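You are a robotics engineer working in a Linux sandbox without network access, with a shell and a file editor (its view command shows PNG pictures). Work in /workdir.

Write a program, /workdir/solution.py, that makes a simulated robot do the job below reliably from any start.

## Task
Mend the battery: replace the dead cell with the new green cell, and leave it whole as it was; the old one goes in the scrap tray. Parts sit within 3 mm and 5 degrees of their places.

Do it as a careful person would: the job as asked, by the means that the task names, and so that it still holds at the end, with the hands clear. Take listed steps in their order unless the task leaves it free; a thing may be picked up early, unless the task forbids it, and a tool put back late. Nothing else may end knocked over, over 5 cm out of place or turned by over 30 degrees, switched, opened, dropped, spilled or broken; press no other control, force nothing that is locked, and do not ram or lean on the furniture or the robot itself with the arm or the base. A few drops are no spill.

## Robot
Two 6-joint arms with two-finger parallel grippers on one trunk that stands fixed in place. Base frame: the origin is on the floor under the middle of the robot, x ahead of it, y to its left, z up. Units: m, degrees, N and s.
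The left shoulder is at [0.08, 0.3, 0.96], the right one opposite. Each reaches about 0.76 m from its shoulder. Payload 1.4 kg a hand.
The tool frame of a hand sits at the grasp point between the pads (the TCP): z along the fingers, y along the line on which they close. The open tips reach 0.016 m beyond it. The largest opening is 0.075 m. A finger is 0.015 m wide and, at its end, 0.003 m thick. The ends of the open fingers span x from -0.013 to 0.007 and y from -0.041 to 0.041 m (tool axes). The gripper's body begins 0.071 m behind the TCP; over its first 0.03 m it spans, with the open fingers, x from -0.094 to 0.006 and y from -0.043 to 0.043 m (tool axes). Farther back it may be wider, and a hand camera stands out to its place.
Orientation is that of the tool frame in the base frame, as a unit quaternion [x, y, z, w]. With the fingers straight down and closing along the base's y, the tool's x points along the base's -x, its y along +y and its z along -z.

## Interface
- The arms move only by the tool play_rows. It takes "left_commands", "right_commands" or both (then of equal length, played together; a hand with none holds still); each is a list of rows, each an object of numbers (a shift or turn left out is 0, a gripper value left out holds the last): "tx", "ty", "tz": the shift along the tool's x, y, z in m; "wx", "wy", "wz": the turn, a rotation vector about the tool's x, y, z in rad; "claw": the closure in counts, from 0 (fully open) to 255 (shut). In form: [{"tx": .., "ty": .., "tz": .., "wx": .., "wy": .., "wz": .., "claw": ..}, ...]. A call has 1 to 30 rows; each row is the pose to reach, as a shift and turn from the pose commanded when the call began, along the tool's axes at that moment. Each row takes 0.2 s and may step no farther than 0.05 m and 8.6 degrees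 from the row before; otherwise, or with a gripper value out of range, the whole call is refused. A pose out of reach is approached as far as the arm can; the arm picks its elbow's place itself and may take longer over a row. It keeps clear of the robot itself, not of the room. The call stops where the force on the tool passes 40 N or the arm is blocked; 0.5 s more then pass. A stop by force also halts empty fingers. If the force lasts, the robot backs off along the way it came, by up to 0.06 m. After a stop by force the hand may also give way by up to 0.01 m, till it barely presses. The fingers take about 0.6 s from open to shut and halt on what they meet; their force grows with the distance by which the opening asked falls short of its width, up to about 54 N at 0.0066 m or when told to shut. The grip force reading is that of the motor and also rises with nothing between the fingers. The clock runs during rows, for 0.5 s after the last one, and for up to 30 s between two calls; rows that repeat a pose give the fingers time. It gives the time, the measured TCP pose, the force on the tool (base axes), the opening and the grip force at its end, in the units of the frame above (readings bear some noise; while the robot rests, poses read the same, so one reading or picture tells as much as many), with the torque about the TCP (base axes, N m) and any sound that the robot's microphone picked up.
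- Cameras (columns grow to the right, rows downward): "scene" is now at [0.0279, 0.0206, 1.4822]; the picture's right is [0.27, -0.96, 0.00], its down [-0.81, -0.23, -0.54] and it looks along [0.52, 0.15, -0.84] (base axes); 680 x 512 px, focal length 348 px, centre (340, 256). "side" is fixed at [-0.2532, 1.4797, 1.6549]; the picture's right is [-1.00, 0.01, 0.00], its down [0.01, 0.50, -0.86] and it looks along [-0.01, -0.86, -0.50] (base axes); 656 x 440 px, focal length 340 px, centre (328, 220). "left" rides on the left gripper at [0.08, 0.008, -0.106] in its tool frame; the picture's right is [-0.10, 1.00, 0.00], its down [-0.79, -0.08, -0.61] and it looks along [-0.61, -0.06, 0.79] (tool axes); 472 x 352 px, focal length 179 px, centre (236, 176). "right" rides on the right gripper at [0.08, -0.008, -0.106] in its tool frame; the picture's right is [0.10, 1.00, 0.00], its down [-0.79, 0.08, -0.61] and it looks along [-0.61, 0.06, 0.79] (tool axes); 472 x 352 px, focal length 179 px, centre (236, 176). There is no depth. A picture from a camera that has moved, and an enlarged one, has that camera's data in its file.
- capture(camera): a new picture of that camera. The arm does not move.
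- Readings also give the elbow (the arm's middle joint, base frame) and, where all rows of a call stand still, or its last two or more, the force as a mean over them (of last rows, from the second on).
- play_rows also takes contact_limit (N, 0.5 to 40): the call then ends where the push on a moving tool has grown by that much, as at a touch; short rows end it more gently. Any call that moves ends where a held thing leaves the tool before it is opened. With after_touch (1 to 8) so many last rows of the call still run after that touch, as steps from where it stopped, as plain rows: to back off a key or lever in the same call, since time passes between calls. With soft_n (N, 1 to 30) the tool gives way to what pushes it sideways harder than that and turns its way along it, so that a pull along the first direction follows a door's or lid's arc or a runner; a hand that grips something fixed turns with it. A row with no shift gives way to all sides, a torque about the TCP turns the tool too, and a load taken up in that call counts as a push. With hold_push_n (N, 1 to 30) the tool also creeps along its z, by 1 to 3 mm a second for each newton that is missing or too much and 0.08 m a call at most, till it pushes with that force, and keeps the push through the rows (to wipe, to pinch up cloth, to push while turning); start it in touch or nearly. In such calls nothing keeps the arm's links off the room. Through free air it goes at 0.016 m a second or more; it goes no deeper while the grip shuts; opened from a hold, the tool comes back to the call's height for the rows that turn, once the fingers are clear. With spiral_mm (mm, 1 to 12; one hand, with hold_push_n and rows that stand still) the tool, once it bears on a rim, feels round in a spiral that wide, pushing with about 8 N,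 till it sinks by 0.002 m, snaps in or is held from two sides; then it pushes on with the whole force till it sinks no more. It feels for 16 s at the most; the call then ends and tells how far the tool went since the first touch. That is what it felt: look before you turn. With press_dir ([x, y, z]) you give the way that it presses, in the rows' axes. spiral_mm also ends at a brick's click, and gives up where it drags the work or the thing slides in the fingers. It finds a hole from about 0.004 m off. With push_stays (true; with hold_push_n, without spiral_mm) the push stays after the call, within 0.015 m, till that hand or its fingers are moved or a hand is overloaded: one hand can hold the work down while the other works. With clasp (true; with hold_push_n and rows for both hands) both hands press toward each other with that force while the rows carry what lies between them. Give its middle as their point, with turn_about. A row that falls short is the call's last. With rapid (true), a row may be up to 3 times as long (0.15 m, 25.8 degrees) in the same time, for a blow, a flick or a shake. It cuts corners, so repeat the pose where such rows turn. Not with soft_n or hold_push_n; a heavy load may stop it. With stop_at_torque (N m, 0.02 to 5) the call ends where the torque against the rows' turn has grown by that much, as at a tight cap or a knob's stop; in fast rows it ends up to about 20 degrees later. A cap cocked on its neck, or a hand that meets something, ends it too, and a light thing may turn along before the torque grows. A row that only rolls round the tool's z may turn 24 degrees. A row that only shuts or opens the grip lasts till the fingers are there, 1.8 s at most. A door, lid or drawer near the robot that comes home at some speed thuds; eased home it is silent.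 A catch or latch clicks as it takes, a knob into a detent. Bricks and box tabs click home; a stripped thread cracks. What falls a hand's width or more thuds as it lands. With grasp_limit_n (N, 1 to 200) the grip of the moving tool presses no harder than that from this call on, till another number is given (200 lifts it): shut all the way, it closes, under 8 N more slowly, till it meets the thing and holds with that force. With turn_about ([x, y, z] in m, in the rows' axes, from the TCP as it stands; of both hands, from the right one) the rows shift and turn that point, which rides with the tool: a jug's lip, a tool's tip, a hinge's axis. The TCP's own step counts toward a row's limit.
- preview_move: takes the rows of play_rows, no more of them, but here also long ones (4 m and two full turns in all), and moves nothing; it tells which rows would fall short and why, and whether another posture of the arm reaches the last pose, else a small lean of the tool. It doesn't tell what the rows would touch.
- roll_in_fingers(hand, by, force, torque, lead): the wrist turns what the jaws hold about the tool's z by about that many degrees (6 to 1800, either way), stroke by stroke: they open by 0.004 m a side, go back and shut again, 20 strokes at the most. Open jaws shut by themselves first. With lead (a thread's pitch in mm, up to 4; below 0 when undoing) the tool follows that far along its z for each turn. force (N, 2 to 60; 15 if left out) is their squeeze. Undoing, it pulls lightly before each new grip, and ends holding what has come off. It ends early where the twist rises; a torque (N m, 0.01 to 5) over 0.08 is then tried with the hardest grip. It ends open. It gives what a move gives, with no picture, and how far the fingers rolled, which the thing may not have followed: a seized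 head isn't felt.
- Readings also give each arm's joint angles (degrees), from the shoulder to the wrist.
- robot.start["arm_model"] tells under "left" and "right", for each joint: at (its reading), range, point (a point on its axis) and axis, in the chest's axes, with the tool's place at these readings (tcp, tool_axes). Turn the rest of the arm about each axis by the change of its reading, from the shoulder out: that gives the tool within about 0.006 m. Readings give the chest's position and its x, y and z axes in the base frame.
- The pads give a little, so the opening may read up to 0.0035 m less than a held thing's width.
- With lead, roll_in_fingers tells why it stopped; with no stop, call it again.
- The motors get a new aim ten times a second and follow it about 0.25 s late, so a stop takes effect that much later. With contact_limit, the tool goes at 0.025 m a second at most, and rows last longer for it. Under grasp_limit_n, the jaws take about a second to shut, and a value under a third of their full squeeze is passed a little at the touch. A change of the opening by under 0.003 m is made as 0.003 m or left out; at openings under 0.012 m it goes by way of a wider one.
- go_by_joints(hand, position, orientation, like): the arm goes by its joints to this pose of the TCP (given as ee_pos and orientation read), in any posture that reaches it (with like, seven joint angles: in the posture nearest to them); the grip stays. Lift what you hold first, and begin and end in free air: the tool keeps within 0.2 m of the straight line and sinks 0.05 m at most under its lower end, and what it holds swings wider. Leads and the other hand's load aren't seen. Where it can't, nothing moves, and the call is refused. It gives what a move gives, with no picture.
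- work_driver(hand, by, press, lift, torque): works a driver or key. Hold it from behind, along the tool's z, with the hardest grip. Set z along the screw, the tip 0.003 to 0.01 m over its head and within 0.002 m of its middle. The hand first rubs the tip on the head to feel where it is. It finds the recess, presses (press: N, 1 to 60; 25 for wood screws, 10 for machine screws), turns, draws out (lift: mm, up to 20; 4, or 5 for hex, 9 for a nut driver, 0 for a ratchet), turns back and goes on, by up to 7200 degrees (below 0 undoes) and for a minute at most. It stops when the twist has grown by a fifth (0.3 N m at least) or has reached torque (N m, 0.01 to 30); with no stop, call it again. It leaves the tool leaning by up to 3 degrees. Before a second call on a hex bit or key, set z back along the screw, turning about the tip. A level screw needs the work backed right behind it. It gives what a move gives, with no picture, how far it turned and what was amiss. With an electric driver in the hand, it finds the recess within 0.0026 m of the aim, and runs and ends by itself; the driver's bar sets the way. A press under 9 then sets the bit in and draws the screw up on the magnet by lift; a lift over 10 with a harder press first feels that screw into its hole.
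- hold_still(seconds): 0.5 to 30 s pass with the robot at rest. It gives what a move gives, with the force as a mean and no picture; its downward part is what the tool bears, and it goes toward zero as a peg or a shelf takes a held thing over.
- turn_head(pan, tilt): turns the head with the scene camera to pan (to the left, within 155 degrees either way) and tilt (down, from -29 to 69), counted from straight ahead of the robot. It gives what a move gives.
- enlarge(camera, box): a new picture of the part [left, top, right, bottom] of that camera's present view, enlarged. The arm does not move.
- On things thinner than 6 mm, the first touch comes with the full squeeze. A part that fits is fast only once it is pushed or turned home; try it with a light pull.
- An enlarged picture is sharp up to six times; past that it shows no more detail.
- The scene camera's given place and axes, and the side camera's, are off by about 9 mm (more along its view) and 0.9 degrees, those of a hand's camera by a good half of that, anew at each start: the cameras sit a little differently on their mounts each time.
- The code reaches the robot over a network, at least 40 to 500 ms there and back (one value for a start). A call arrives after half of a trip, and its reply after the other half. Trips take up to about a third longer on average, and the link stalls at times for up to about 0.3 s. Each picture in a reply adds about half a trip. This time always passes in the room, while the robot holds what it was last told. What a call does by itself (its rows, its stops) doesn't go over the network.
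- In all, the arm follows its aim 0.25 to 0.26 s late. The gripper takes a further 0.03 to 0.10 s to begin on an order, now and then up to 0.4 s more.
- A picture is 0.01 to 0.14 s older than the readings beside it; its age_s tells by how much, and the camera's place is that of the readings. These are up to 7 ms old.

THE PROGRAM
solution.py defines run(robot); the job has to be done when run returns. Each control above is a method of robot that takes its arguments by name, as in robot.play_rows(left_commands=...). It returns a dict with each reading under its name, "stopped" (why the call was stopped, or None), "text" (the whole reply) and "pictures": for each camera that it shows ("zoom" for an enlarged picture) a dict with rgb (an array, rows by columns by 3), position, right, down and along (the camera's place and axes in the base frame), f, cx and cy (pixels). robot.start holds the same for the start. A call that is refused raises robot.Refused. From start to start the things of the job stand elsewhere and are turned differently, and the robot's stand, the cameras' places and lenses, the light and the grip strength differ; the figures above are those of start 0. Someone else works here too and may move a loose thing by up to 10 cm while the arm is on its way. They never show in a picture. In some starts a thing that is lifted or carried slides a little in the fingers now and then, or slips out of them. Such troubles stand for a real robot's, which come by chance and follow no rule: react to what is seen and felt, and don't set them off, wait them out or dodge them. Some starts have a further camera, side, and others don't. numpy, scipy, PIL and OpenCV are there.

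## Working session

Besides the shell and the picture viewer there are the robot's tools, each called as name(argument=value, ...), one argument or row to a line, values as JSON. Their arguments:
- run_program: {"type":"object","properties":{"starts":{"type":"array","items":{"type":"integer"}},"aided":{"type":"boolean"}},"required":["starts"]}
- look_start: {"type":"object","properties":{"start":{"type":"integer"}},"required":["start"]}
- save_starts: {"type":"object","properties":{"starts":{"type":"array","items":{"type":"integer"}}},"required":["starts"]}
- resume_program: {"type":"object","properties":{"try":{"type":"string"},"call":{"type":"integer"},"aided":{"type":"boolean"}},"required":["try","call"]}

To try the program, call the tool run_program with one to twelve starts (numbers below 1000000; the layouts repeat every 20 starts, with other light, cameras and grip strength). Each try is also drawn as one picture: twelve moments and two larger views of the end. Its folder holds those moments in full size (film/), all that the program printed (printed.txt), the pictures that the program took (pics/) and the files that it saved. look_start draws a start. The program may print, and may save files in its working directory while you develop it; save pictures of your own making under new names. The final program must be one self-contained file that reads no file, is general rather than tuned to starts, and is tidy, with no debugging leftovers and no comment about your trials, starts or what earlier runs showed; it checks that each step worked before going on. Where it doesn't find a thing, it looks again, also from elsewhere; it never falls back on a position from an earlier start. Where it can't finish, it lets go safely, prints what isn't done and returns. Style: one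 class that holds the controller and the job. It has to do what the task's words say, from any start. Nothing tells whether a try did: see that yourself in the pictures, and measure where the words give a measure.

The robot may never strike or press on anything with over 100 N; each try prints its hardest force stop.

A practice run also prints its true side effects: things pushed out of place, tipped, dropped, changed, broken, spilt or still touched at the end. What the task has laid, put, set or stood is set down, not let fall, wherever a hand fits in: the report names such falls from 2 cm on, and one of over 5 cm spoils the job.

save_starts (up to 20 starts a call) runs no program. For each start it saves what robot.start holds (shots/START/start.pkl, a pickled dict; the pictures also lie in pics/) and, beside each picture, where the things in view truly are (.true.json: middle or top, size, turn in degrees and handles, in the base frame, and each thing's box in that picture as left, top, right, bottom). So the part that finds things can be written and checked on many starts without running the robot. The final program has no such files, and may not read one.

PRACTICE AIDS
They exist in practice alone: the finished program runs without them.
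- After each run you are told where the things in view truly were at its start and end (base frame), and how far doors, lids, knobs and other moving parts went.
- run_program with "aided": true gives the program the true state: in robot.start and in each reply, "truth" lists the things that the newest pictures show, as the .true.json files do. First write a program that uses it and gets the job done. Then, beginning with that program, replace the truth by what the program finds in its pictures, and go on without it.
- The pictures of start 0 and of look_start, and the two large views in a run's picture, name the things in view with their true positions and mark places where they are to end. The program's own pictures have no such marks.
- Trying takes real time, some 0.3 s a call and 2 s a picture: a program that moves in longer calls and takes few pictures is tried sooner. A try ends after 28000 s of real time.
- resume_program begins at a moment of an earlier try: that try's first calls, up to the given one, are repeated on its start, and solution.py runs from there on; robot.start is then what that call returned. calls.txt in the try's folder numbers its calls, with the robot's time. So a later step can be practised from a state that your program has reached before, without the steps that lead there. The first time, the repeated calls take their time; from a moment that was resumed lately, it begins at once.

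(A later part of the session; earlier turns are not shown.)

```bash
cd /workdir && wc -l src/*.py && cat src/a_head.py
```

```text
  492 src/a_head.py
  408 src/b_core.py
  212 src/c_plan.py
  156 src/d_move.py
  224 src/e_job.py
 1492 total
"""Mends the battery: takes off its cover and clamp strip, swaps the dead cell for the new one and closes it again.

Every thing is a few coloured solids whose outlines are fitted to the pictures. One Kalman filter holds the places
of the things together with the errors of the cameras and the arms, so each look also calibrates the robot. Grasps,
places to put things and the ways between them are chosen on a height map of the bench, made from the same pictures.
"""
from itertools import combinations, product
from types import SimpleNamespace

import cv2
import numpy as np
from scipy.ndimage import distance_transform_edt
from scipy.spatial import ConvexHull
from scipy.spatial.transform import Rotation as Rot

TABLE_Z = 0.74
UP = np.array([0.0, 0.0, 1.0])
# ANY stands for a mirror or an unknown background: whatever differs from its neighbour. OTHER only hides things.
BENCH, BLACK, WHITE, GREEN, RED, BROWN, PINK, GREY, ANY, OTHER = range(10)
BENCH_RGB = np.array([100.0, 123.0, 144.0])
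# Per colour: mean and spread of log(R/G) and of log(B/G), then the range of brightness.
COLOURS = {BENCH: (-0.21, 0.07, 0.16, 0.07, 0.42, 1.5), BLACK: (0.02, 0.16, -0.03, 0.19, 0.0, 0.62),
           WHITE: (0.0, 0.07, -0.02, 0.08, 0.85, 9.0), GREEN: (-0.65, 0.36, -0.55, 0.30, 0.2, 2.2),
           RED: (1.2, 0.5, -0.08, 0.2, 0.25, 1.7), BROWN: (0.42, 0.17, -0.62, 0.30, 0.25, 1.7),
           PINK: (0.36, 0.13, 0.11, 0.08, 0.5, 2.0), GREY: (0.0, 0.1, 0.0, 0.12, 0.0, 0.9)}


# ---------------------------------------------------------------- geometry

def unit(v):
    return np.asarray(v, float) / np.linalg.norm(v, axis=-1, keepdims=True)


def turn(vector):
    return Rot.from_rotvec(vector).as_matrix()


def turn_of(R):
    return Rot.from_matrix(R).as_rotvec()


def about_z(degrees):
    return turn(np.multiply.outer(np.radians(degrees), UP))


def yaw_of(R):
    return np.degrees(np.arctan2(R[..., 1, 0], R[..., 0, 0]))


def wrap(degrees):
    return (degrees + 180.0) % 360.0 - 180.0


def skew(v):
    return np.cross(np.eye(3), v)


def poise(heading=0.0, lean=0.0, side=0.0):
    """Tool axes from above, its camera behind it as seen along the heading, the fingers tipped ahead and to the left."""
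    angles = np.stack(np.broadcast_arrays(heading, side, -np.asarray(lean)), -1)
    return Rot.from_euler("ZXY", angles, degrees=True).as_matrix() @ np.diag([-1.0, 1.0, -1.0])


# ---------------------------------------------------------------- shapes, given in mm

def hull(corners, colour, bevel=0.0):
    """A convex solid from its corners, grown by a rounded bevel."""
    corners = np.array(corners, float) / 1000.0
    shape = ConvexHull(corners)
    normals, creases = shape.equations[:, :3], []
    for i, neighbours in enumerate(shape.neighbors):
        for k, j in enumerate(neighbours):
            if j > i and normals[i] @ normals[j] < 0.9999:
                creases.append((*corners[np.delete(shape.simplices[i], k)], normals[i], normals[j]))
    planes = np.unique(shape.equations.round(7), axis=0) - [0, 0, 0, bevel / 1000.0]
    return SimpleNamespace(corners=corners, planes=planes, creases=creases, radius=bevel / 1000.0, colour=colour,
                           axis=None)


def box(x, y, z, colour, bevel=0.0):
    solid = hull(list(product(*[(min(span) + bevel, max(span) - bevel) for span in (x, y, z)])), colour, bevel)
    solid.corners = np.array(list(product(x, y, z))) / 1000.0
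    return solid


def rod(x, radius, colour):
    """A cylinder round the x axis."""
    axis = np.array([[x[0], 0, 0], [x[1], 0, 0]]) / 1000.0
    corners = np.array(list(product(x, (-radius, radius), (-radius, radius)))) / 1000.0
    planes = np.array([[-1, 0, 0, axis[0, 0]], [1, 0, 0, -axis[1, 0]]])
    return SimpleNamespace(corners=corners, planes=planes, creases=[], radius=radius / 1000.0, colour=colour, axis=axis)


def cell_shape(colour):
    """A cell about its middle; the red band marks its +x end, and the other end is bare metal."""
    return [rod((-32, 22.8), 9.25, colour), rod((22.8, 31.4), 9.25, RED), rod((31.4, 31.5), 9.2, colour),
            rod((-32.2, -32), 7.3, ANY)]


def shell_shape():
    """The shell about the middle of its underside, the connector toward +x: base, connector, board and end posts."""
    solids = [box((-124, 124), (-25, 25), (0, 8), BLACK, 1.2), box((120, 154), (-17, 17), (0, 16), BLACK, 1.4),
              box((-100, 100), (10.2, 21), (8, 9.5), GREEN)]
    for end in (-1, 1):
        solids.append(box((107.5 * end, 116 * end), (-14.5, 5.5), (8, 26.5), BLACK))
        solids.append(box((114 * end, 116 * end), (-14.5, 5.5), (26.5, 31), BLACK))
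    return solids


def strip_shape():
    """The clamp strip about the middle of its underside: the part of the blade that shows white, and the handle."""
    return [box((-113.3, 113.3), (-7, 7), (1.5, 3.1), WHITE, 0.3), box((-35.2, 35.2), (-6.2, 6.2), (3, 12.2), WHITE, 0.7)]


def cover_shape():
    """The cover about the middle of its rim, and its label."""
    return [box((-124, 124), (-25, 25), (0, 36), BLACK, 1.2), box((-75.2, 75.2), (-17.2, 17.2), (36, 36.1), WHITE)]


def tray_shape():
    """The tray about the middle of its underside: its floor, and its wall piece by piece."""
    ring = [(58.8, 35.5), (53, 41.3), (-53, 41.3), (-58.8, 35.5), (-58.8, -35.5), (-53, -41.3), (53, -41.3), (58.8, -35.5)]
    walls = [hull([(x * inward, y * inward, z) for x, y in pair for inward in (1, 0.96) for z in (1.2, 23.8)], RED, 1.2)
             for pair in zip(ring, ring[1:] + ring[:1])]
    return [box((-56, 56), (-38.5, 38.5), (0, 4), RED)] + walls


def finger_shape(width):
    """Both fingers in the tool's axes, at an opening given in m."""
    tip = [(x, y, 16) for x in (-3.5, 6.2) for y in (0, 2.6)]
    knuckle = [(-11.6, 0, 9), (6.6, 7.1, -10.5), (6.6, 0, -10.5)]
    root = [(5.7, 0, -56), (5.7, 26.9, -56), (-60.3, 0, -62), (-60.3, 8, -62)]
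    return [hull([(x, side * (500 * width + y), z) for x, y, z in knuckle + rest], GREY)
            for side in (-1, 1) for rest in (tip, root)]


def hand_shape():
    """The gripper's body, the wrist and the camera on its stalk, in the tool's axes."""
    return [box((-96, 10), (-46, 46), (-104, -54), OTHER), box((-115, -8), (-36, 36), (-250, -100), OTHER),
            box((-20, 94), (-22, 22), (-135, -110), OTHER)]


def trunk_shape():
    """The plate that the arms stand on, and their feet, in the base frame."""
    return [box((-70, 168), (-430, 430), (800, 874), OTHER)] + [box((15, 105), (y - 45, y + 45), (874, 1000), OTHER)
                                                                for y in (-300, 300)]


def points_of(solids):
    return np.vstack([solid.corners for solid in solids])


def corners_of(bodies):
    return np.vstack([body.p + points_of(body.solids) @ body.R.T for body in bodies])


def cloud_of(solids, step):
    """Points about that far apart all over some solids, their corners among them."""
    points = np.vstack([np.linspace(a, b, 2 + int(np.linalg.norm(a - b) / step))
                        for solid in solids for a, b in combinations(solid.corners, 2)])
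    return np.vstack([points_of(solids), points[np.unique((points / step).round(), axis=0, return_index=True)[1]]])


def hand_cloud(width):
    """Points all over the hand and its camera, at an opening given in m."""
    camera = box((73, 103), (-22, 22), (-130, -100), OTHER)
    return np.vstack([cloud_of(finger_shape(width), 0.012), cloud_of(hand_shape() + [camera], 0.035)])


# ---------------------------------------------------------------- pictures

def bench_gain(rgb):
    """Gains that give the bench top its standard colour, or None where too little of it shows."""
    pixels = cv2.blur(rgb, (3, 3))[::2, ::2].reshape(-1, 3).astype(float)
    r, g, b = pixels.T
    blue = (b > 1.1 * r) & (g > 1.06 * r) & (b > 0.98 * g) & (b < 1.9 * r) & (g > 55)
    return BENCH_RGB / np.median(pixels[blue], 0) if blue.mean() > 0.04 else None


def likeness(rgb):
    """How well balanced pixels match each colour, from 0 to 1, along a new last axis."""
    r, g, b = np.moveaxis(rgb + 4.0, -1, 0)
    u, v, light = np.log(r / g), np.log(b / g), (r + g + b - 12.0) / BENCH_RGB.sum()
    out = np.zeros(rgb.shape[:-1] + (OTHER + 1,), np.float32)
    for colour, (u0, du, v0, dv, dim, bright) in COLOURS.items():
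        far = ((u - u0) / du) ** 2 + ((v - v0) / dv) ** 2
        out[..., colour] = np.clip(np.minimum(light - dim, bright - light) / 0.12 + 0.5, 0, 1) / (1 + (far / 3) ** 3)
    out[..., BLACK] = np.maximum(out[..., BLACK], np.clip((0.3 - light) / 0.08, 0, 1))
    out[..., GREY] = np.maximum(out[..., GREY], out[..., BLACK])
    out[..., WHITE] = np.maximum(out[..., WHITE], np.clip((np.minimum(np.minimum(r, g), b) - 185) / 20, 0, 1))
    return out


def project(view, points):
    local = (np.asarray(points) - view.camera.p) @ view.camera.R
    return view.centre + view.f * local[..., :2] / np.maximum(local[..., 2:], 1e-3)


def rays(view, pixels):
    flat = (np.asarray(pixels, float) - view.centre) / view.f
    return unit(np.concatenate([flat, np.ones(flat.shape[:-1] + (1,))], -1) @ view.camera.R.T)


def inside(view, pixels, margin=0):
    return ((pixels >= margin) & (pixels <= view.size - 1 - margin)).all(-1)


def sample(image, pixels):
    flat = np.asarray(pixels, np.float32).reshape(len(pixels), -1, 2)
    out = cv2.remap(image, flat[..., 0], flat[..., 1], cv2.INTER_LINEAR, borderMode=cv2.BORDER_REPLICATE)
    return out.reshape(np.shape(pixels)[:-1] + image.shape[2:])


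def bench_grid(centre, half, step, height):
    """Level points round a centre; the first index runs along x, the second along y."""
    ticks = np.arange(-round(half / step), round(half / step) + 1) * step
    x, y = np.meshgrid(centre[0] + ticks, centre[1] + ticks, indexing="ij")
    return np.stack([x, y, np.full_like(x, height)], -1)


def cast(origin, ways, bodies):
    """Distance and colour of what each ray meets first; past the bodies lies the bench."""
    depth, colour = np.full(len(ways), 9.0), np.full(len(ways), BENCH)
    for body in bodies:
        start, all_ways = (origin - body.p) @ body.R, ways @ body.R
        for solid in body.solids:
            middle = solid.corners.mean(0)
            size = np.linalg.norm(solid.corners - middle, axis=1).max()
            close = np.flatnonzero((middle - start) @ (middle - start) - (all_ways @ (middle - start)) ** 2 < size ** 2)
            way = all_ways[close]
            rate = solid.planes[:, :3] @ way.T
            meet = -(solid.planes[:, :3] @ start + solid.planes[:, 3])[:, None] / np.where(rate == 0, 1e-12, rate)
            near, far = np.where(rate < 0, meet, -9.0).max(0), np.where(rate >= 0, meet, 9.0).min(0)
            if solid.axis is not None:
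                square, half = (way[:, 1:] ** 2).sum(1) + 1e-12, way[:, 1:] @ start[1:]
                chord = np.sqrt(np.maximum(half ** 2 - square * (start[1:] @ start[1:] - solid.radius ** 2), 0))
                near, far = np.maximum(near, (-half - chord) / square), np.minimum(far, (chord - half) / square)
            hit = (near < far) & (near > 0) & (near < depth[close])
            depth[close[hit]], colour[close[hit]] = near[hit], solid.colour
    return depth, colour


def outline(solid, eye, step):
    """Points and tangents along the outline of a solid as seen from the eye, in its body's axes."""
    points, tangents = [np.zeros((0, 3))], [np.zeros((0, 3))]
    lines = [(a, b, m + n) for a, b, m, n in solid.creases
             if ((eye - a) @ m > solid.radius) != ((eye - a) @ n > solid.radius)]
    if solid.axis is not None:
        angle = np.linspace(0, 2 * np.pi, int(np.clip(9 * solid.radius / step, 10, 36)), endpoint=False)
        ring = np.stack([0 * angle, np.cos(angle), np.sin(angle)], 1)
        for end, sign in zip(solid.axis, (-1, 1)):
            lines.append((*solid.axis, sign * np.cross([1, 0, 0], eye - end)))
            points.append(end + ring * solid.radius)
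            tangents.append(np.cross([1, 0, 0], ring))
    for a, b, outward in lines:
        length, along = np.linalg.norm(b - a), unit(b - a)
        count = int(np.clip(length / step, 1, 60))
        sight = eye - a - along * ((eye - a) @ along)
        side = unit(np.cross(along, sight))
        slant = min(solid.radius / np.linalg.norm(sight), 1.0)
        bulge = solid.radius * (side * np.sign(side @ outward) * np.sqrt(1 - slant ** 2) + unit(sight) * slant)
        points.append(a + bulge + np.outer((np.arange(count) + 0.7) / (count + 0.4), b - a))
        tangents.append(np.tile(along, (count, 1)))
    return np.vstack(points), np.vstack(tangents)


def expected_edge(view, body, scene, bench):
    """The points of a body's outline that should show between two colours; bench marks the bench on the map."""
    eye, finger = view.camera.p, body.solids[0].colour == GREY
    scale = view.f / np.linalg.norm(body.p - eye)
    parts = [outline(solid, (eye - body.p) @ body.R, 7 / scale) for solid in body.solids if solid.colour != OTHER]
    local, tangent = (np.vstack(column) for column in zip(*parts))
    world = body.p + local @ body.R.T
    pixel = project(view, world)
    along = project(view, world + 1e-4 * tangent @ body.R.T) - pixel
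    keep = inside(view, pixel, 5) & (np.linalg.norm(along, axis=1) > 1e-4)
    local, world, pixel, normal = local[keep], world[keep], pixel[keep], unit(along[keep])[:, ::-1] * [1, -1]
    across = pixel[:, None] + normal[:, None] * np.array([-3.5, -1.8, 0, 1.8, 3.5])[:, None]
    ways = rays(view, across)
    depth, colour = (a.reshape(-1, 5) for a in cast(eye, ways.reshape(-1, 3), scene))
    ground = eye + ways[:, 2] * (TABLE_Z - eye[2]) / np.minimum(ways[:, 2, 2:], -1e-3)
    unknown = (colour == BENCH) & (finger | ~bench[map_index(ground)])[:, None]
    colour[unknown] = ANY
    keep = ((depth[:, 2] > np.linalg.norm(world - eye, axis=1) - 0.003) & (colour != OTHER).all(1)
            & (colour[:, 0] == colour[:, 1]) & (colour[:, 3] == colour[:, 4]) & (colour[:, 1] != colour[:, 3])
            & ((colour == GREY).any(1) == finger) & ~np.isin(colour, (GREY, BLACK)).all(1))
    return SimpleNamespace(view=view, body=body, scale=scale, local=local[keep], pixel=pixel[keep], normal=normal[keep],
                           sides=colour[keep][:, [1, 3]], doubtful=unknown[keep].any(1))


def find_edge(edge, distance):
    """Looks across each expected point, up to that distance in m, for the step between its two colours.

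    A soft step may be a shadow's, so its place counts for less.
    """
    edge.reach = reach = int(np.clip(distance * edge.scale, 2, 60))
    offsets, rows = np.arange(-reach - 4, reach + 5), np.arange(len(edge.pixel))
    spots = edge.pixel[:, None] + edge.normal[:, None] * offsets[:, None]
    along = edge.normal[:, None, ::-1] * [1, -1]
    profile = sum(sample(edge.view.rgb, spots + k * along) for k in (-1.5, 0, 1.5)) / 3
    like = likeness(profile)
    shaded = (edge.sides != BLACK).all(1)
    like[shaded, :, BENCH] = like[shaded][..., [BENCH, GREY]].max(2)
    like[..., ANY] = 1 - like[rows, :, edge.sides.min(1)]
    before, after = (cv2.blur(like[rows, :, colours], (3, 1)) for colours in edge.sides.T)
    match = np.minimum(before[:, 1:-7], after[:, 7:-1])
    slope = np.linalg.norm(profile[:, 5:-3] - profile[:, 3:-5], axis=2)
    best = np.argmax(match * slope * (1 - 0.3 * (offsets[4:-4] / reach) ** 2), 1)
    window = profile[rows[:, None], best[:, None] + np.arange(1, 8)]
    step = window[:, 5:].mean(1) - window[:, :2].mean(1)
    rise = np.maximum((np.diff(window, axis=1) * step[:, None]).sum(2), 0)
    rise = np.maximum(rise - 0.2 * rise.max(1, keepdims=True), 0)
    shift = offsets[4:-4][best] + rise @ (np.arange(6) - 2.5) / (rise.sum(1) + 1e-9)
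    edge.found = edge.pixel + edge.normal * shift[:, None]
    sharpness = slope[rows, best] / (np.linalg.norm(window[:, 6] - window[:, 0], axis=1) + 1e-9)
    edge.blur = np.clip(1 + (0.58 - sharpness) / 0.03, 1, 6)
    edge.good = (match[rows, best] > 0.45) & (slope[rows, best] > 14) & inside(edge.view, edge.found, 3)
    return edge


def misfit(edge):
    """Per point: the error in pixels, its noise, and how it grows with a shift and turn of the body in its axes."""
    view, body = edge.view, edge.body
    world = body.p + edge.local @ body.R.T
    seen = (world - view.camera.p) @ view.camera.R
    slope = np.c_[edge.normal, -(edge.normal * seen[:, :2]).sum(1) / seen[:, 2]] * view.f / seen[:, 2:]
    slope = slope @ view.camera.R.T @ body.R
    error = ((project(view, world) - edge.found) * edge.normal).sum(1)
    return error, np.hypot(edge.blur, 0.0006 * view.f / seen[:, 2]), np.c_[slope, np.cross(edge.local, slope)]


def twist_of(frame):
    """Turns a shift and turn in a frame's axes into a twist about the base frame's origin."""
    return np.block([[frame.R, skew(frame.p) @ frame.R], [np.zeros((3, 3)), frame.R]])


def colour_map(view, grid, step):
    """The likeness of each colour at the points of a grid."""
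    blur = 0.4 * step * view.f / np.linalg.norm(grid.mean((0, 1)) - view.camera.p)
    return likeness(sample(cv2.GaussianBlur(view.rgb, (0, 0), max(blur, 0.3)), project(view, grid)))


def match_on_bench(view, parts, others, centre, radius, yaws):
    """The likeliest places of a thing, made of these parts, that lies on the bench: (score, middle, yaw), best first."""
    root, eye = parts[0], view.camera.p
    corners = np.vstack([(part.p + points_of(part.solids) @ part.R.T - root.p) @ root.R for part in parts])
    size = np.linalg.norm(corners[:, :2], axis=1).max()
    step, height = max(0.002, size / 40), TABLE_Z + 0.6 * np.ptp(corners[:, 2])
    patch = bench_grid(centre, size + np.ptp(corners[:, 2]) * 0.7 + 4 * step, step, height)
    grid = bench_grid(centre, step * (len(patch) // 2 + round(radius / step)), step, height)
    like = colour_map(view, grid, step)
    hidden = cast(eye, unit(grid - eye).reshape(-1, 3), others)[1].reshape(grid.shape[:2]) != BENCH
    like[hidden | ~inside(view, project(view, grid))] = 0.3
    ways, found = unit(patch - eye).reshape(-1, 3), []
    for yaw in yaws:
        at, R = np.r_[centre[:2], TABLE_Z - corners[:, 2].min()], about_z(yaw) @ root.R.T
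        ghosts = [SimpleNamespace(p=at + R @ (part.p - root.p), R=R @ part.R, solids=part.solids) for part in parts]
        colour = cast(eye, ways, ghosts)[1].reshape(patch.shape[:2])
        away = distance_transform_edt(colour == BENCH)
        colour[(away > 0) & ((away < 1.5) | (away > 4))] = OTHER
        masks = {c: (colour == c).astype(np.float32) for c in set(np.unique(colour)) - {ANY, OTHER}}
        weights = {c: min(mask.sum(), 400.0) ** 0.3 for c, mask in masks.items()}
        score = sum(cv2.matchTemplate(np.ascontiguousarray(like[..., c]), mask, cv2.TM_CCORR) * weights[c] / mask.sum()
                    for c, mask in masks.items()) / sum(weights.values())
        spot = np.unravel_index(np.argmax(score), score.shape)
        found.append((score[spot], at + np.r_[(np.array(spot) - len(score) // 2) * step, 0], yaw))
    return sorted(found, key=lambda entry: -entry[0])


# ---------------------------------------------------------------- the map of the bench

MAP_STEP = 0.004
MAP = bench_grid((0.45, 0.15), 0.5, MAP_STEP, TABLE_Z)
TALLEST, LOW, SHEET_SLOPE = 0.3, 0.016, 2.2


def map_index(points):
    index = np.clip(((points[..., :2] - MAP[0, 0, :2]) / MAP_STEP).round().astype(int), 0, len(MAP) - 1)
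    return index[..., 0], index[..., 1]


def covered(shape, pixels):
    """A mask of the convex hull of some pixels."""
    outer = cv2.convexHull(np.clip(pixels, -9999, 9999).round().astype(np.int32))
    return cv2.fillConvexPoly(np.zeros(shape, np.uint8), outer, 1) > 0


def shadow_of(points):
    """The part of the map that lies under the convex hull of some points."""
    return covered(MAP.shape[:2], np.stack(map_index(points)[::-1], -1))


def widen(image, radius):
    disc = cv2.getStructuringElement(cv2.MORPH_ELLIPSE, (2 * round(radius) + 1,) * 2)
    return cv2.dilate(image.astype(np.float32), disc)


def silhouette(view, bodies):
    mask = np.zeros(view.rgb.shape[:2], bool)
    for corners in [body.p + solid.corners @ body.R.T for body in bodies for solid in body.solids]:
        if ((corners - view.camera.p) @ view.camera.R[:, 2]).min() > 0.02:
            mask |= covered(mask.shape, project(view, corners))
    return mask


def clutter_in(view, things, trunk):
    """How high things other than these can stand on the map, going by one view.

    A spot in the air is free where the bench or a known thing shows behind it. Pink plates are low, as is what lies
    right by the trunk, and large white sheets lean back from their feet.
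    """
    like, eye = likeness(cv2.blur(view.rgb, (3, 3))), view.camera.p
    scale = view.f / (eye[2] - TABLE_Z)
    clear = (like[..., BENCH] > 0.3) | (widen(silhouette(view, things), 2 + 0.005 * scale) > 0)
    low = widen((like[..., PINK] > 0.5) | silhouette(view, [trunk]), 2 + 0.004 * scale) > 0
    tops = cv2.medianBlur(np.where(clear, 0.0, np.where(low, LOW, TALLEST)).astype(np.float32), 5)
    sheet = cv2.GaussianBlur(like[..., WHITE] * ~clear, (0, 0), 0.015 * scale)

    def seen(image, points, otherwise):
        pixels = project(view, points)
        return np.where(inside(view, pixels), sample(image, pixels), otherwise)

    heights, away = np.full(MAP.shape[:2], TALLEST), unit((MAP - eye) * [1, 1, 0] + 1e-9)
    for level in np.r_[np.arange(0.27, 0.03, -0.015), 0.024, LOW, 0.008, 0.0]:
        free = seen(tops, MAP + level * UP, TALLEST) < level + 0.001
        free |= (seen(sheet, MAP + level * UP, 0) > 0.5) & (seen(tops, MAP - away * level / SHEET_SLOPE, TALLEST) < 0.001)
        heights[free] = level
    return np.where(heights > 0, widen(heights, 2), 0)


def headroom(maps, cloud, p, R):
    """Per height map and pose of a cloud of points: how far it keeps above what the map shows."""
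    points = p[:, None] + cloud @ np.swapaxes(R, 1, 2)
    index = map_index(points)
    return np.array([(points[..., 2] - TABLE_Z - heights[index]).min(1) for heights in maps])


# ---------------------------------------------------------------- arms

def chain_of(model, chest):
    """An arm's joints; the elbow is kept bent, since a stretched arm is hard to control."""
    used = np.linalg.norm(model["axis"], axis=1) > 0.5
    limits = np.radians(model["range"])[used].T
    limits[0, 2] = np.radians(28)
    return SimpleNamespace(used=used, at=np.radians(model["at"])[used], limits=limits,
                           points=np.array(model["point"])[used] + chest, axes=unit(np.array(model["axis"])[used]),
                           p=np.array(model["tcp"]) + chest, R=turn(turn_of(np.array(model["tool_axes"]).T)))


def forward(chain, angles):
    """The tool's place and axes at these joint angles (one set or many), with the joints' places and axes."""
    R = np.broadcast_to(np.eye(3), angles.shape[:-1] + (3, 3))
    shift, points, axes = np.zeros(R.shape[:-1]), [], []
    for point, axis, angle in zip(chain.points, chain.axes, np.moveaxis(angles - chain.at, -1, 0)):
        points.append(R @ point + shift)
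        axes.append(R @ axis)
        R = R @ turn(np.multiply.outer(angle, axis))
        shift = points[-1] - R @ point
    return R @ chain.p + shift, R @ chain.R, np.stack(points, -2), np.stack(axes, -2)


def inverse(chain, p, R, seed=None):
    """Joint angles for tool poses (one or many), and how far in m they fall short. The place counts before the turn."""
    low, high = chain.limits if seed is None else (seed - 1, seed + 1)
    if seed is None:
        way, known = p - chain.points[0], chain.p - chain.points[0]
        seed = np.tile(np.radians([0.0, 40.0, 75.0, 50.0, 90.0, 0.0]), p.shape[:-1] + (1,))
        seed[..., 0] = chain.at[0] + chain.axes[0, 2] * (np.arctan2(way[..., 1], way[..., 0]) - np.arctan2(known[1], known[0]))
    angles = seed
    for _ in range(25):
        at, axes_now, points, axes = forward(chain, angles)
        error = np.concatenate([p - at, 0.1 * turn_of(R @ np.swapaxes(axes_now, -1, -2))], -1)
        if np.abs(error).max(initial=0) < 1e-6:
            break
        slope = np.concatenate([np.cross(axes, at[..., None, :] - points), 0.1 * axes], -1)
        for _ in range(2):
            change = np.linalg.solve(slope @ np.swapaxes(slope, -1, -2) + 2e-5 * np.eye(6), slope @ error[..., None])[..., 0]
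            slope[angles == np.where(change > 0, high, low)] = 0
        angles = np.clip(angles + change / np.maximum(1.0, np.abs(change).max(-1, keepdims=True) / 0.35), low, high)
    return angles, np.linalg.norm(error, axis=-1)


def limbs_of(chain, angles):
    """Rough bodies for the upper arm, the forearm and the wrist."""
    _, _, points, axes = forward(chain, angles)
    return [SimpleNamespace(p=a, R=np.c_[unit(b - a), axes[1], np.cross(unit(b - a), axes[1])],
                            solids=[box((-45, 1000 * np.linalg.norm(b - a) + 45), (-42, 42), depth, OTHER)])
            for a, b, depth in zip(points[1:], points[2:], ((-45, 45), (-35, 90), (-45, 45)))]


def claw_for(opening):
    return int(round(255 * np.clip(1 - opening / 0.075, 0, 1)))
```

```bash
cd /workdir && cat src/b_core.py
```

```text
# ---------------------------------------------------------------- the job

# How far a frame may be from where it is thought to be: three shifts in mm, three turns in degrees.
FIXED = (0.02, 0.02, 0.02, 0.01, 0.01, 0.01)
SEATED = (0.3, 0.3, 0.2, 0.2, 0.1, 0.15)
LYING = (15, 15, 0.2, 0.1, 0.1, 6)
PROPPED = (15, 15, 3, 0.1, 5, 8)
NUDGED = (3, 3, 0, 0, 0, 1.5)
HELD = (4, 1, 3, 2, 5, 1.5)
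SLID = (1, 0, 1, 0.2, 1.5, 0.2)
LOOSE = (3, 3, 3, 3, 2, 2)
FALLEN = (8, 8, 5, 8, 5, 8)
SLACK = (1.2, 1.2, 1.2, 0.5, 0.5, 0.5)
PICTURE_BIAS = (0.15, 0.15, 0.15, 0.08, 0.08, 0.08)
# Where the parts sit in the shell, and where the right hand holds it down: on top of the connector.
COVER_SEAT = (0.0, 0.0, 0.008)
STRIP_SEAT = (0.0, -0.0045, 0.0265)
CELL_SEATS = [(x, -0.0045, 0.0172) for x in (-0.07, 0.0, 0.07)]
PRESS_SPOT = (0.137, 0.0, 0.018)
# How the parts are handled. rest: the height of the origin when lying; waist: that of the grasp over the origin;
# pinch: how far past the TCP that point lies; opening and breadth: the fingers' gap before and in the grasp;
# hover: the height from which the part goes straight into its seat; pushes: what to try in turn till it is home;
# pull: where along it, and at what lean, it comes out of its catches.
FIRM = [dict(force=20), dict(force=25, spiral_mm=4), dict(force=30)]
LIGHT = [dict(force=8, spiral_mm=3)]
COVER = dict(rest=0.0, waist=0.021, pinch=0.004, opening=0.075, breadth=0.05, hover=0.009, pushes=FIRM, pull=(0.06, 30))
STRIP = dict(rest=0.0, waist=0.008, pinch=0.011, opening=0.032, breadth=0.0125, hover=0.008, pushes=FIRM, pull=(0.015, 18))
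CELL = dict(rest=0.00925, waist=0.0, pinch=0.012, opening=0.032, breadth=0.0185, hover=0.016, pushes=LIGHT, pull=None)
TRAY_INSIDE = np.array([0.055, 0.0375])
# The hands' poses out of the way, and the left hand's when it searches the bench.
PARKS = {"left": (np.array([0.22, 0.44, 0.97]), poise(20)), "right": (np.array([0.24, -0.18, 0.96]), poise(10))}
LOOKOUTS = [(np.array([0.3, y, 0.95]), poise(heading)) for y, heading in ((0.2, 70), (0.3, 0), (0.1, -30))]
# Margins round other things in m, and what it costs a hand to come within each.
MARGINS = {0.0: np.inf, 0.004: 10, 0.012: 1, 0.024: 1}
# Shares of a thing's outline that have to be found for it to count as seen, and as clearly seen.
FAIR_SCORE, GOOD_SCORE = 0.5, 0.65


def variance(spread):
    return np.r_[np.array(spread[:3]) / 1000.0, np.radians(spread[3:])] ** 2


class BatteryMender:
    """The controller and the job. A step that does not work raises RuntimeError."""

    def __init__(self, robot):
        self.robot, self.reading, self.sounds = robot, robot.start, ""
        self.frames, self.things, self.cov = [], [], np.zeros((0, 0))
        self.trunk = SimpleNamespace(p=np.zeros(3), R=np.eye(3), solids=trunk_shape())
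        self.clutter, self.bench = np.full(MAP.shape[:2], TALLEST), np.ones(MAP.shape[:2], bool)
        self.neck = self.add(None, FIXED)
        self.cameras = {"scene": self.add(self.neck, (7, 7, 9, 0.7, 0.7, 0.7))}
        self.lenses = dict(robot.start["pictures"])
        self.gains = dict.fromkeys(self.lenses, np.ones(3))
        self.neck.at, self.neck.axes = self.camera_pose(self.lenses["scene"])
        self.left, self.right = self.arms = [self.add_arm(hand) for hand in ("left", "right")]
        self.shell = self.add_thing("battery", shell_shape(), rest=0.0)
        self.cover = self.add_thing("cover", cover_shape(), COVER_SEAT, **COVER)
        self.strip = self.add_thing("clamp strip", strip_shape(), STRIP_SEAT, **STRIP)
        self.cells = [self.add_thing("cell", cell_shape(GREEN), seat, **CELL) for seat in CELL_SEATS]
        self.new_cell = self.add_thing("new cell", cell_shape(GREEN), **CELL)
        self.tray = self.add_thing("scrap tray", tray_shape(), rest=0.0)
        self.dead_cell = self.home = None
        self.least_score = FAIR_SCORE
        self.note(robot.start)

    # ------------------------------------------------------------ what is known, and how well

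    def add(self, parent, spread, solids=(), at=(0, 0, 0), axes=np.eye(3), chain=None):
        """A new frame, whose place in its parent's axes (with a chain: whose joints' errors) the filter estimates."""
        first = len(self.cov)
        frame = SimpleNamespace(slot=slice(first, first + 6), parent=parent, at=np.array(at, float), axes=axes,
                                solids=list(solids), chain=chain, errors=np.zeros(6))
        self.frames.append(frame)
        self.cov = np.pad(self.cov, (0, 6))
        self.cov[frame.slot, frame.slot] = np.diag(np.radians(spread) ** 2 if chain else variance(spread))
        return frame

    def add_thing(self, name, solids, seat=None, **handling):
        """A thing that lies somewhere on the bench, or a part that sits in its seat in the shell."""
        thing = self.add(self.shell, SEATED, solids, seat) if seat else self.add(None, LYING, solids)
        vars(thing).update(handling, name=name, known=bool(seat), seen=bool(seat), fast=bool(seat),
                           seat=(thing.at, thing.axes))
        self.things.append(thing)
        return thing

    def add_arm(self, hand):
        chain = chain_of(self.reading["arm_model"][hand], np.array(self.reading["chest position"]))
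        base = self.add(None, (4, 4, 4, 0.01, 0.01, 0.01))
        joints = self.add(base, (0.6, 0.6, 0.7, 2.5, 2.5, 2.5), chain=chain)
        tool = self.add(joints, SLACK, hand_shape())
        fingers = self.add(tool, FIXED)
        (p, R), (eye, axes) = self.tool_reading(hand), self.camera_pose(self.lenses[hand])
        mount = (eye - p) @ R, R.T @ axes
        self.cameras[hand] = self.add(tool, (4.5, 4.5, 4.5, 0.45, 0.45, 0.45), (), *mount)
        return SimpleNamespace(hand=hand, chain=chain, base=base, joints=joints, tool=tool, fingers=fingers, p=p, R=R,
                               mount=mount, aligned=False, grasp=None)

    @staticmethod
    def camera_pose(picture):
        return np.array(picture["position"]), turn(turn_of(np.stack([picture[k] for k in ("right", "down", "along")], 1)))

    def tool_reading(self, hand):
        return np.array(self.reading[hand + "_ee_pos"]), Rot.from_quat(self.reading[hand + "_orientation"]).as_matrix()

    def note(self, reply):
        """Takes in a call's readings. What was learnt about an arm's slack fades as the arm moves."""
        self.reading = {**self.reading, **reply}
        self.sounds += str(reply.get("heard") or "")
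        for arm in self.arms:
            p, R = self.tool_reading(arm.hand)
            keep = np.exp(-np.linalg.norm(p - arm.p) / 0.15 - np.linalg.norm(turn_of(R @ arm.R.T)))
            slot, arm.p, arm.R = arm.tool.slot, p, R
            arm.tool.at, arm.tool.axes = keep * arm.tool.at, turn(keep * turn_of(arm.tool.axes))
            self.cov[slot] *= keep
            self.cov[:, slot] *= keep
            self.cov[slot, slot] += np.diag(variance(SLACK)) * (1 - keep ** 2)
            seed = np.radians(self.reading[arm.hand + "_joint angles"])[arm.chain.used]
            arm.joints.angles = inverse(arm.chain, p, R, seed)[0]
            arm.width = self.reading[arm.hand + "_width"]
            arm.fingers.solids = finger_shape(arm.width)
        self.update()
        return reply

    def update(self):
        """Works out each frame's pose in the base frame (p, R), and how the filter's state moves it (J)."""
        world = SimpleNamespace(p=np.zeros(3), R=np.eye(3), J=np.zeros((6, len(self.cov))))
        for frame in sorted(self.frames, key=lambda f: len(self.lineage(f))):
            parent = frame.parent or world
            frame.J = parent.J.copy()
            if frame.chain:
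                frame.at, frame.axes, points, axes = forward(frame.chain, frame.angles + frame.errors)
                frame.J[:, frame.slot] = twist_of(parent) @ np.c_[np.cross(points, axes), axes].T
            frame.p, frame.R = parent.p + parent.R @ frame.at, parent.R @ frame.axes
            if not frame.chain:
                frame.J[:, frame.slot] = twist_of(frame)

    def lineage(self, frame):
        return [frame] + self.lineage(frame.parent) if frame else []

    def parts_of(self, thing):
        """The thing and all that sits in it."""
        return [thing] + [part for part in self.things if part.parent is thing]

    def whole_of(self, thing):
        return self.shell if thing.parent is self.shell else thing

    def holder_of(self, thing):
        return next((arm for arm in self.arms if thing.parent is arm.tool), None)

    def load_of(self, arm):
        return next((thing for thing in self.things if thing.parent is arm.tool), None)

    def seat_of(self, part, above=0.0):
        return self.shell.p + self.shell.R @ part.seat[0] + above * UP, self.shell.R @ part.seat[1]

    def off_seat(self, part):
        """How far each end of a part is from its place, in the shell's axes."""
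        (p, R), ends = self.seat_of(part), np.outer([-1, 1], [points_of(part.solids)[:, 0].max(), 0, 0])
        return (part.p - p + ends @ (part.R - R).T) @ self.shell.R

    def put(self, thing, parent, p, R, spread):
        """Gives a thing a new parent and a new pose in the base frame, and forgets what was known of the old one."""
        thing.parent = parent
        thing.at, thing.axes = ((p - parent.p) @ parent.R, parent.R.T @ R) if parent else (p, R)
        self.cov[thing.slot] = self.cov[:, thing.slot] = 0
        self.cov[thing.slot, thing.slot] = np.diag(variance(spread))
        self.update()

    def lay(self, thing, p, yaw):
        """Takes a thing to lie there on the bench; a cell may be propped on something low."""
        self.put(thing, None, np.r_[p[:2], TABLE_Z + thing.rest], about_z(yaw), PROPPED if thing.rest else LYING)

    def nudge(self, change):
        for frame in self.frames:
            own = change[frame.slot]
            if frame.chain:
                frame.errors = frame.errors + own
            else:
                frame.at, frame.axes = frame.at + frame.axes @ own[:3], frame.axes @ turn(own[3:])
        self.update()

    def snapshot(self):
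        return self.cov.copy(), [dict(vars(frame)) for frame in self.frames]

    def restore(self, snapshot):
        self.cov = snapshot[0].copy()
        for frame, state in zip(self.frames, snapshot[1]):
            vars(frame).update(state)

    # ------------------------------------------------------------ seeing

    def known_things(self):
        return [thing for thing in self.things if thing.known and self.whole_of(thing).known]

    def scene(self):
        return self.known_things() + [self.trunk] + [part for arm in self.arms for part in
                                                     [arm.tool, arm.fingers] + limbs_of(arm.chain, arm.joints.angles)]

    def shoot(self, camera, points=None):
        """A view from that camera, enlarged round these points if any are given."""
        lens, frame = self.lenses[camera], self.cameras[camera]
        size = np.array(lens["rgb"].shape[1::-1], float)
        if points is None:
            picture = self.note(self.robot.capture(camera=camera))["pictures"][camera]
        else:
            whole = SimpleNamespace(camera=frame, f=lens["f"], centre=np.array([lens["cx"], lens["cy"]]))
            pixels = np.clip(project(whole, points), 0, size)
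            pad = 0.04 * lens["f"] / np.linalg.norm(np.mean(points, 0) - frame.p)
            half = size * np.clip(((np.ptp(pixels, axis=0) + pad) / size).max(), 1 / 6, 1) / 2
            middle = np.clip((pixels.min(0) + pixels.max(0)) / 2, half, size - half)
            corners = np.r_[middle - half, middle + half].round().astype(int).tolist()
            picture = self.note(self.robot.enlarge(camera=camera, box=corners))["pictures"]["zoom"]
        eye, axes = self.camera_pose(picture)
        if camera == "scene":
            self.neck.at, self.neck.axes = eye, axes
            self.update()
        else:
            at, mounted = getattr(self, camera).mount
            R = axes @ mounted.T
            self.note({camera + "_ee_pos": eye - R @ at, camera + "_orientation": Rot.from_matrix(R).as_quat()})
        gain = bench_gain(picture["rgb"])
        self.gains[camera] = self.gains[camera] if gain is None else gain
        rgb = (picture["rgb"] * self.gains[camera]).astype(np.float32)
        return SimpleNamespace(rgb=rgb, camera=frame, f=picture["f"], size=np.array(rgb.shape[1::-1]),
                               centre=np.array([picture["cx"], picture["cy"]]) - 0.5)

    def fit(self, views, things, reach, guess=None):
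        """Corrects the filter till the things' outlines lie on the edges in the views, looking that far in m for them.

        A guess is a change of the state from which to begin. Returns the edges, each point marked as found or not.
        """
        stiffness, moved = np.linalg.inv(self.cov), np.zeros(len(self.cov)) if guess is None else guess.copy()
        self.nudge(moved)
        bodies = [body for body in self.things if body in things or body.parent in things]
        for distance in (reach, reach / 2, max(reach / 4, 0.002)):
            scene = self.scene()
            edges = [expected_edge(view, body, scene, self.bench) for view in views
                     for body in bodies + [arm.fingers for arm in self.arms if arm.tool is view.camera.parent]]
            edges = [find_edge(edge, distance) for edge in edges if len(edge.pixel)]
            for softness in (0.6, 0.35, 0.2, 0.1):
                matrix, pull = stiffness.copy(), stiffness @ moved
                for edge in edges:
                    error, noise, rows = misfit(edge)
                    weight = edge.good / noise ** 2 / (1 + (error / np.maximum(softness * edge.reach, 0.6 * noise)) ** 2) ** 2
                    firm = rows.T @ (rows * weight[:, None])
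                    ease = np.linalg.inv(np.eye(6) + firm * variance(PICTURE_BIAS))
                    link = np.linalg.solve(twist_of(edge.body), edge.body.J - edge.view.camera.J)
                    matrix += link.T @ ease @ firm @ link
                    pull += link.T @ ease @ rows.T @ (weight * error)
                change = -np.linalg.solve(matrix, pull)
                self.nudge(change)
                moved += change
        self.cov = np.linalg.inv((matrix + matrix.T) / 2)
        for edge in edges:
            error, noise, rows = misfit(edge)
            edge.good &= np.abs(error) < 2 * noise
            edge.across = np.abs(rows[:, 0]) > np.abs(rows[:, 1])
            edge.telling = edge.good | ~edge.doubtful
        return edges

    def score(self, thing, edges, trust=0):
        """The share of a thing's expected outline that was found; the edges that run across it count for half.

        So many points are taken on trust, which lets a thing pass that is hidden.
        """
        counts = np.zeros((2, 2))
        for edge in edges:
            if edge.body in self.parts_of(thing):
                np.add.at(counts, (edge.across.astype(int), edge.good.astype(int)), edge.telling)
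        return np.sqrt(np.prod((counts[:, 1] + [0, 1] + trust) / (counts.sum(1) + [1, 2] + trust)))

    def views_of(self, things, arm=None):
        return [self.shoot("scene", corners_of(things))] + ([self.shoot(arm.hand)] if arm else [])

    def missing_in(self, views, things, untouched=None):
        """Fits the things in the views, and returns those that do not show where they should."""
        before, fits = self.snapshot(), []
        for reach, doubt, favour in ((0.004, 1, 0.04), (0.012, 9, 0.0)):
            for thing in things:
                spread = SLID if self.holder_of(thing) else FIXED if thing.parent or thing is untouched else NUDGED
                self.cov[thing.slot, thing.slot] += doubt * np.diag(variance(spread))
            edges = self.fit(views, things, reach)
            fits.append((favour, np.array([self.score(thing, edges, trust=3) for thing in things]), self.snapshot()))
            self.restore(before)
        _, scores, state = max(fits, key=lambda fit: fit[0] + np.log(fit[1]).sum())
        missing = [thing for thing, score in zip(things, scores) if score < self.least_score]
        if not missing:
            self.restore(state)
            return []
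        rest = [thing for thing in things if thing not in missing]
        return missing + (self.missing_in(views, rest, untouched) if rest else [])

    @staticmethod
    def report(missing):
        for thing in missing:
            thing.known = False
        if missing:
            raise RuntimeError(f"the {missing[0].name} is not where it should be")

    def look(self, things, arm=None, untouched=None):
        """Fits the things in new pictures from the head and that arm's hand, and checks that they are there."""
        views = self.views_of(things, arm)
        self.report(self.missing_in(views, things, untouched))
        return views

    def look_round(self, arm=None):
        """Checks that nobody has moved what lies on the bench, and fits what the hand holds as well as it shows."""
        things = [thing for thing in self.known_things() if thing.parent is not self.shell]
        self.report([thing for thing in self.missing_in(self.views_of(things, arm), things) if not self.holder_of(thing)])

    def align_eye(self, arm, thing):
        """The first look of a hand's camera, when the arm may still be degrees off: the thing is searched for."""
        view, yaw = self.shoot(arm.hand), yaw_of(thing.R)
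        _, middle, seen = match_on_bench(view, self.parts_of(thing), [arm.tool, arm.fingers], thing.p, 0.055,
                                         yaw + np.arange(-12, 13, 3))[0]
        link = np.linalg.solve(twist_of(thing), thing.J - view.camera.J)[[0, 1, 5]]
        off = np.r_[((middle - thing.p) @ thing.R)[:2], np.radians(seen - yaw)]
        before, fits = self.snapshot(), []
        guess = self.cov @ link.T @ np.linalg.solve(link @ self.cov @ link.T, off)
        for share, reach in product((1, 0), (0.012, 0.025)):
            fits.append((self.score(thing, self.fit([view], [thing], reach, share * guess)), self.snapshot()))
            self.restore(before)
        score, state = max(fits, key=lambda fit: fit[0])
        self.report([thing] if score < self.least_score else [])
        self.restore(state)
        arm.aligned = True

    def search(self, thing, camera, centre, radius, least=FAIR_SCORE):
        """Looks for a thing within a radius round a spot on the bench, and tells whether it was found."""
        thing.known = False
        view = self.shoot(camera, bench_grid(centre, radius, radius, TABLE_Z).reshape(-1, 3) if camera == "scene" else None)
        length, breadth = points_of(thing.solids).max(0)[:2]
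        span = 90 if thing in (self.cover, self.strip, self.tray) else 180
        yaws = yaw_of(thing.R) + np.arange(-span, span, min(np.degrees(breadth / length), 10))
        others = [body for body in self.scene() if body is not self.tray or thing is not self.dead_cell]
        guesses = match_on_bench(view, self.parts_of(thing), others, centre, radius, yaws)
        before, tried, found = self.snapshot(), [], []
        for match, p, yaw in guesses:
            if match < max(0.4, guesses[0][0] - 0.15) or len(tried) == 4:
                break
            if all(np.linalg.norm(p - q) > 0.02 or abs(wrap(yaw - other)) > 30 for q, other in tried):
                tried.append((p, yaw))
                self.lay(thing, p, yaw)
                thing.known = thing.seen = True
                score = self.score(thing, self.fit([self.shoot(camera, corners_of([thing]))], [thing], 0.012))
                if score > least:
                    found.append((match + score, self.snapshot()))
                self.restore(before)
        if found:
            self.restore(max(found, key=lambda entry: entry[0])[1])
        return thing.known

    def search_shell(self, part, arm):
        """Looks for a part that may have fallen on the shell: in its seat, or below where it was last."""
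        if part in (self.shell, self.tray) or np.linalg.norm((part.p - self.shell.p)[:2]) > 0.13:
            return False
        views, before, found = self.views_of([self.shell, part], arm), self.snapshot(), []
        p, R = self.seat_of(part)
        for pose in [(p, R)] + [(np.r_[part.p[:2], p[2] + above], part.R) for above in (0.002, 0.016)]:
            self.put(part, self.shell, *pose, FALLEN)
            part.known = True
            found.append((self.score(part, self.fit(views, [self.shell], 0.012)), self.snapshot()))
            self.restore(before)
        score, state = max(found, key=lambda entry: entry[0])
        if score > GOOD_SCORE:
            self.restore(state)
        return part.known

    def find(self, thing):
        """Searches for a thing: round its last place, then all over the bench with the arms away, then from elsewhere."""
        near = [arm for arm in self.arms if arm.aligned and not self.parked(arm)]
        if thing.seen and (self.search_shell(thing, near[0] if near else None) or any(
                self.search(thing, camera, thing.p, 0.13, GOOD_SCORE) for camera in ["scene"] + [arm.hand for arm in near])):
            return
        self.park(*self.arms)
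        if self.search(thing, "scene", MAP.mean((0, 1)), 0.33):
            return
        for p, R in LOOKOUTS:
            self.travel(self.left, p, R)
            if self.search(thing, "left", p - 0.06 * R[:, 0], 0.2) or self.search(thing, "scene", MAP.mean((0, 1)), 0.45):
                return
        raise RuntimeError(f"the {thing.name} cannot be found")

    def sort_cells(self, views):
        """Tells the dead cell from the green ones by its colour, and which way each cell's red band points."""
        ring = [(y, z) for y in (-0.005, 0, 0.005) for z in (-0.002, 0.005)]

        def share(cell, along, colour):
            points, shares = cell.p + np.array([(x, *rest) for x in along for rest in ring]) @ cell.R.T, []
            for view in views:
                pixels = project(view, points)
                met = cast(view.camera.p, unit(points - view.camera.p), self.scene())[1]
                shares += list(likeness(sample(view.rgb, pixels))[inside(view, pixels) & np.isin(met, (GREEN, RED, BROWN)), colour])
            return np.mean(shares) if shares else 0.5

        greens = np.array([share(cell, np.linspace(-0.018, 0.018, 9), GREEN) for cell in self.cells])
        if greens.min() > 0.4 * np.median(greens):
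            raise RuntimeError("no cell looks dead")
        for cell in self.cells:
            if share(cell, [-0.029, -0.027, -0.025], RED) > share(cell, [0.025, 0.027, 0.029], RED) + 0.3:
                cell.seat = (cell.seat[0], cell.seat[1] @ about_z(180))
                self.put(cell, self.shell, *self.seat_of(cell), SEATED)
        self.dead_cell = self.cells[np.argmin(greens)]
        self.dead_cell.name, self.dead_cell.solids = "dead cell", cell_shape(BROWN)
        self.new_cell.seat = self.dead_cell.seat
```

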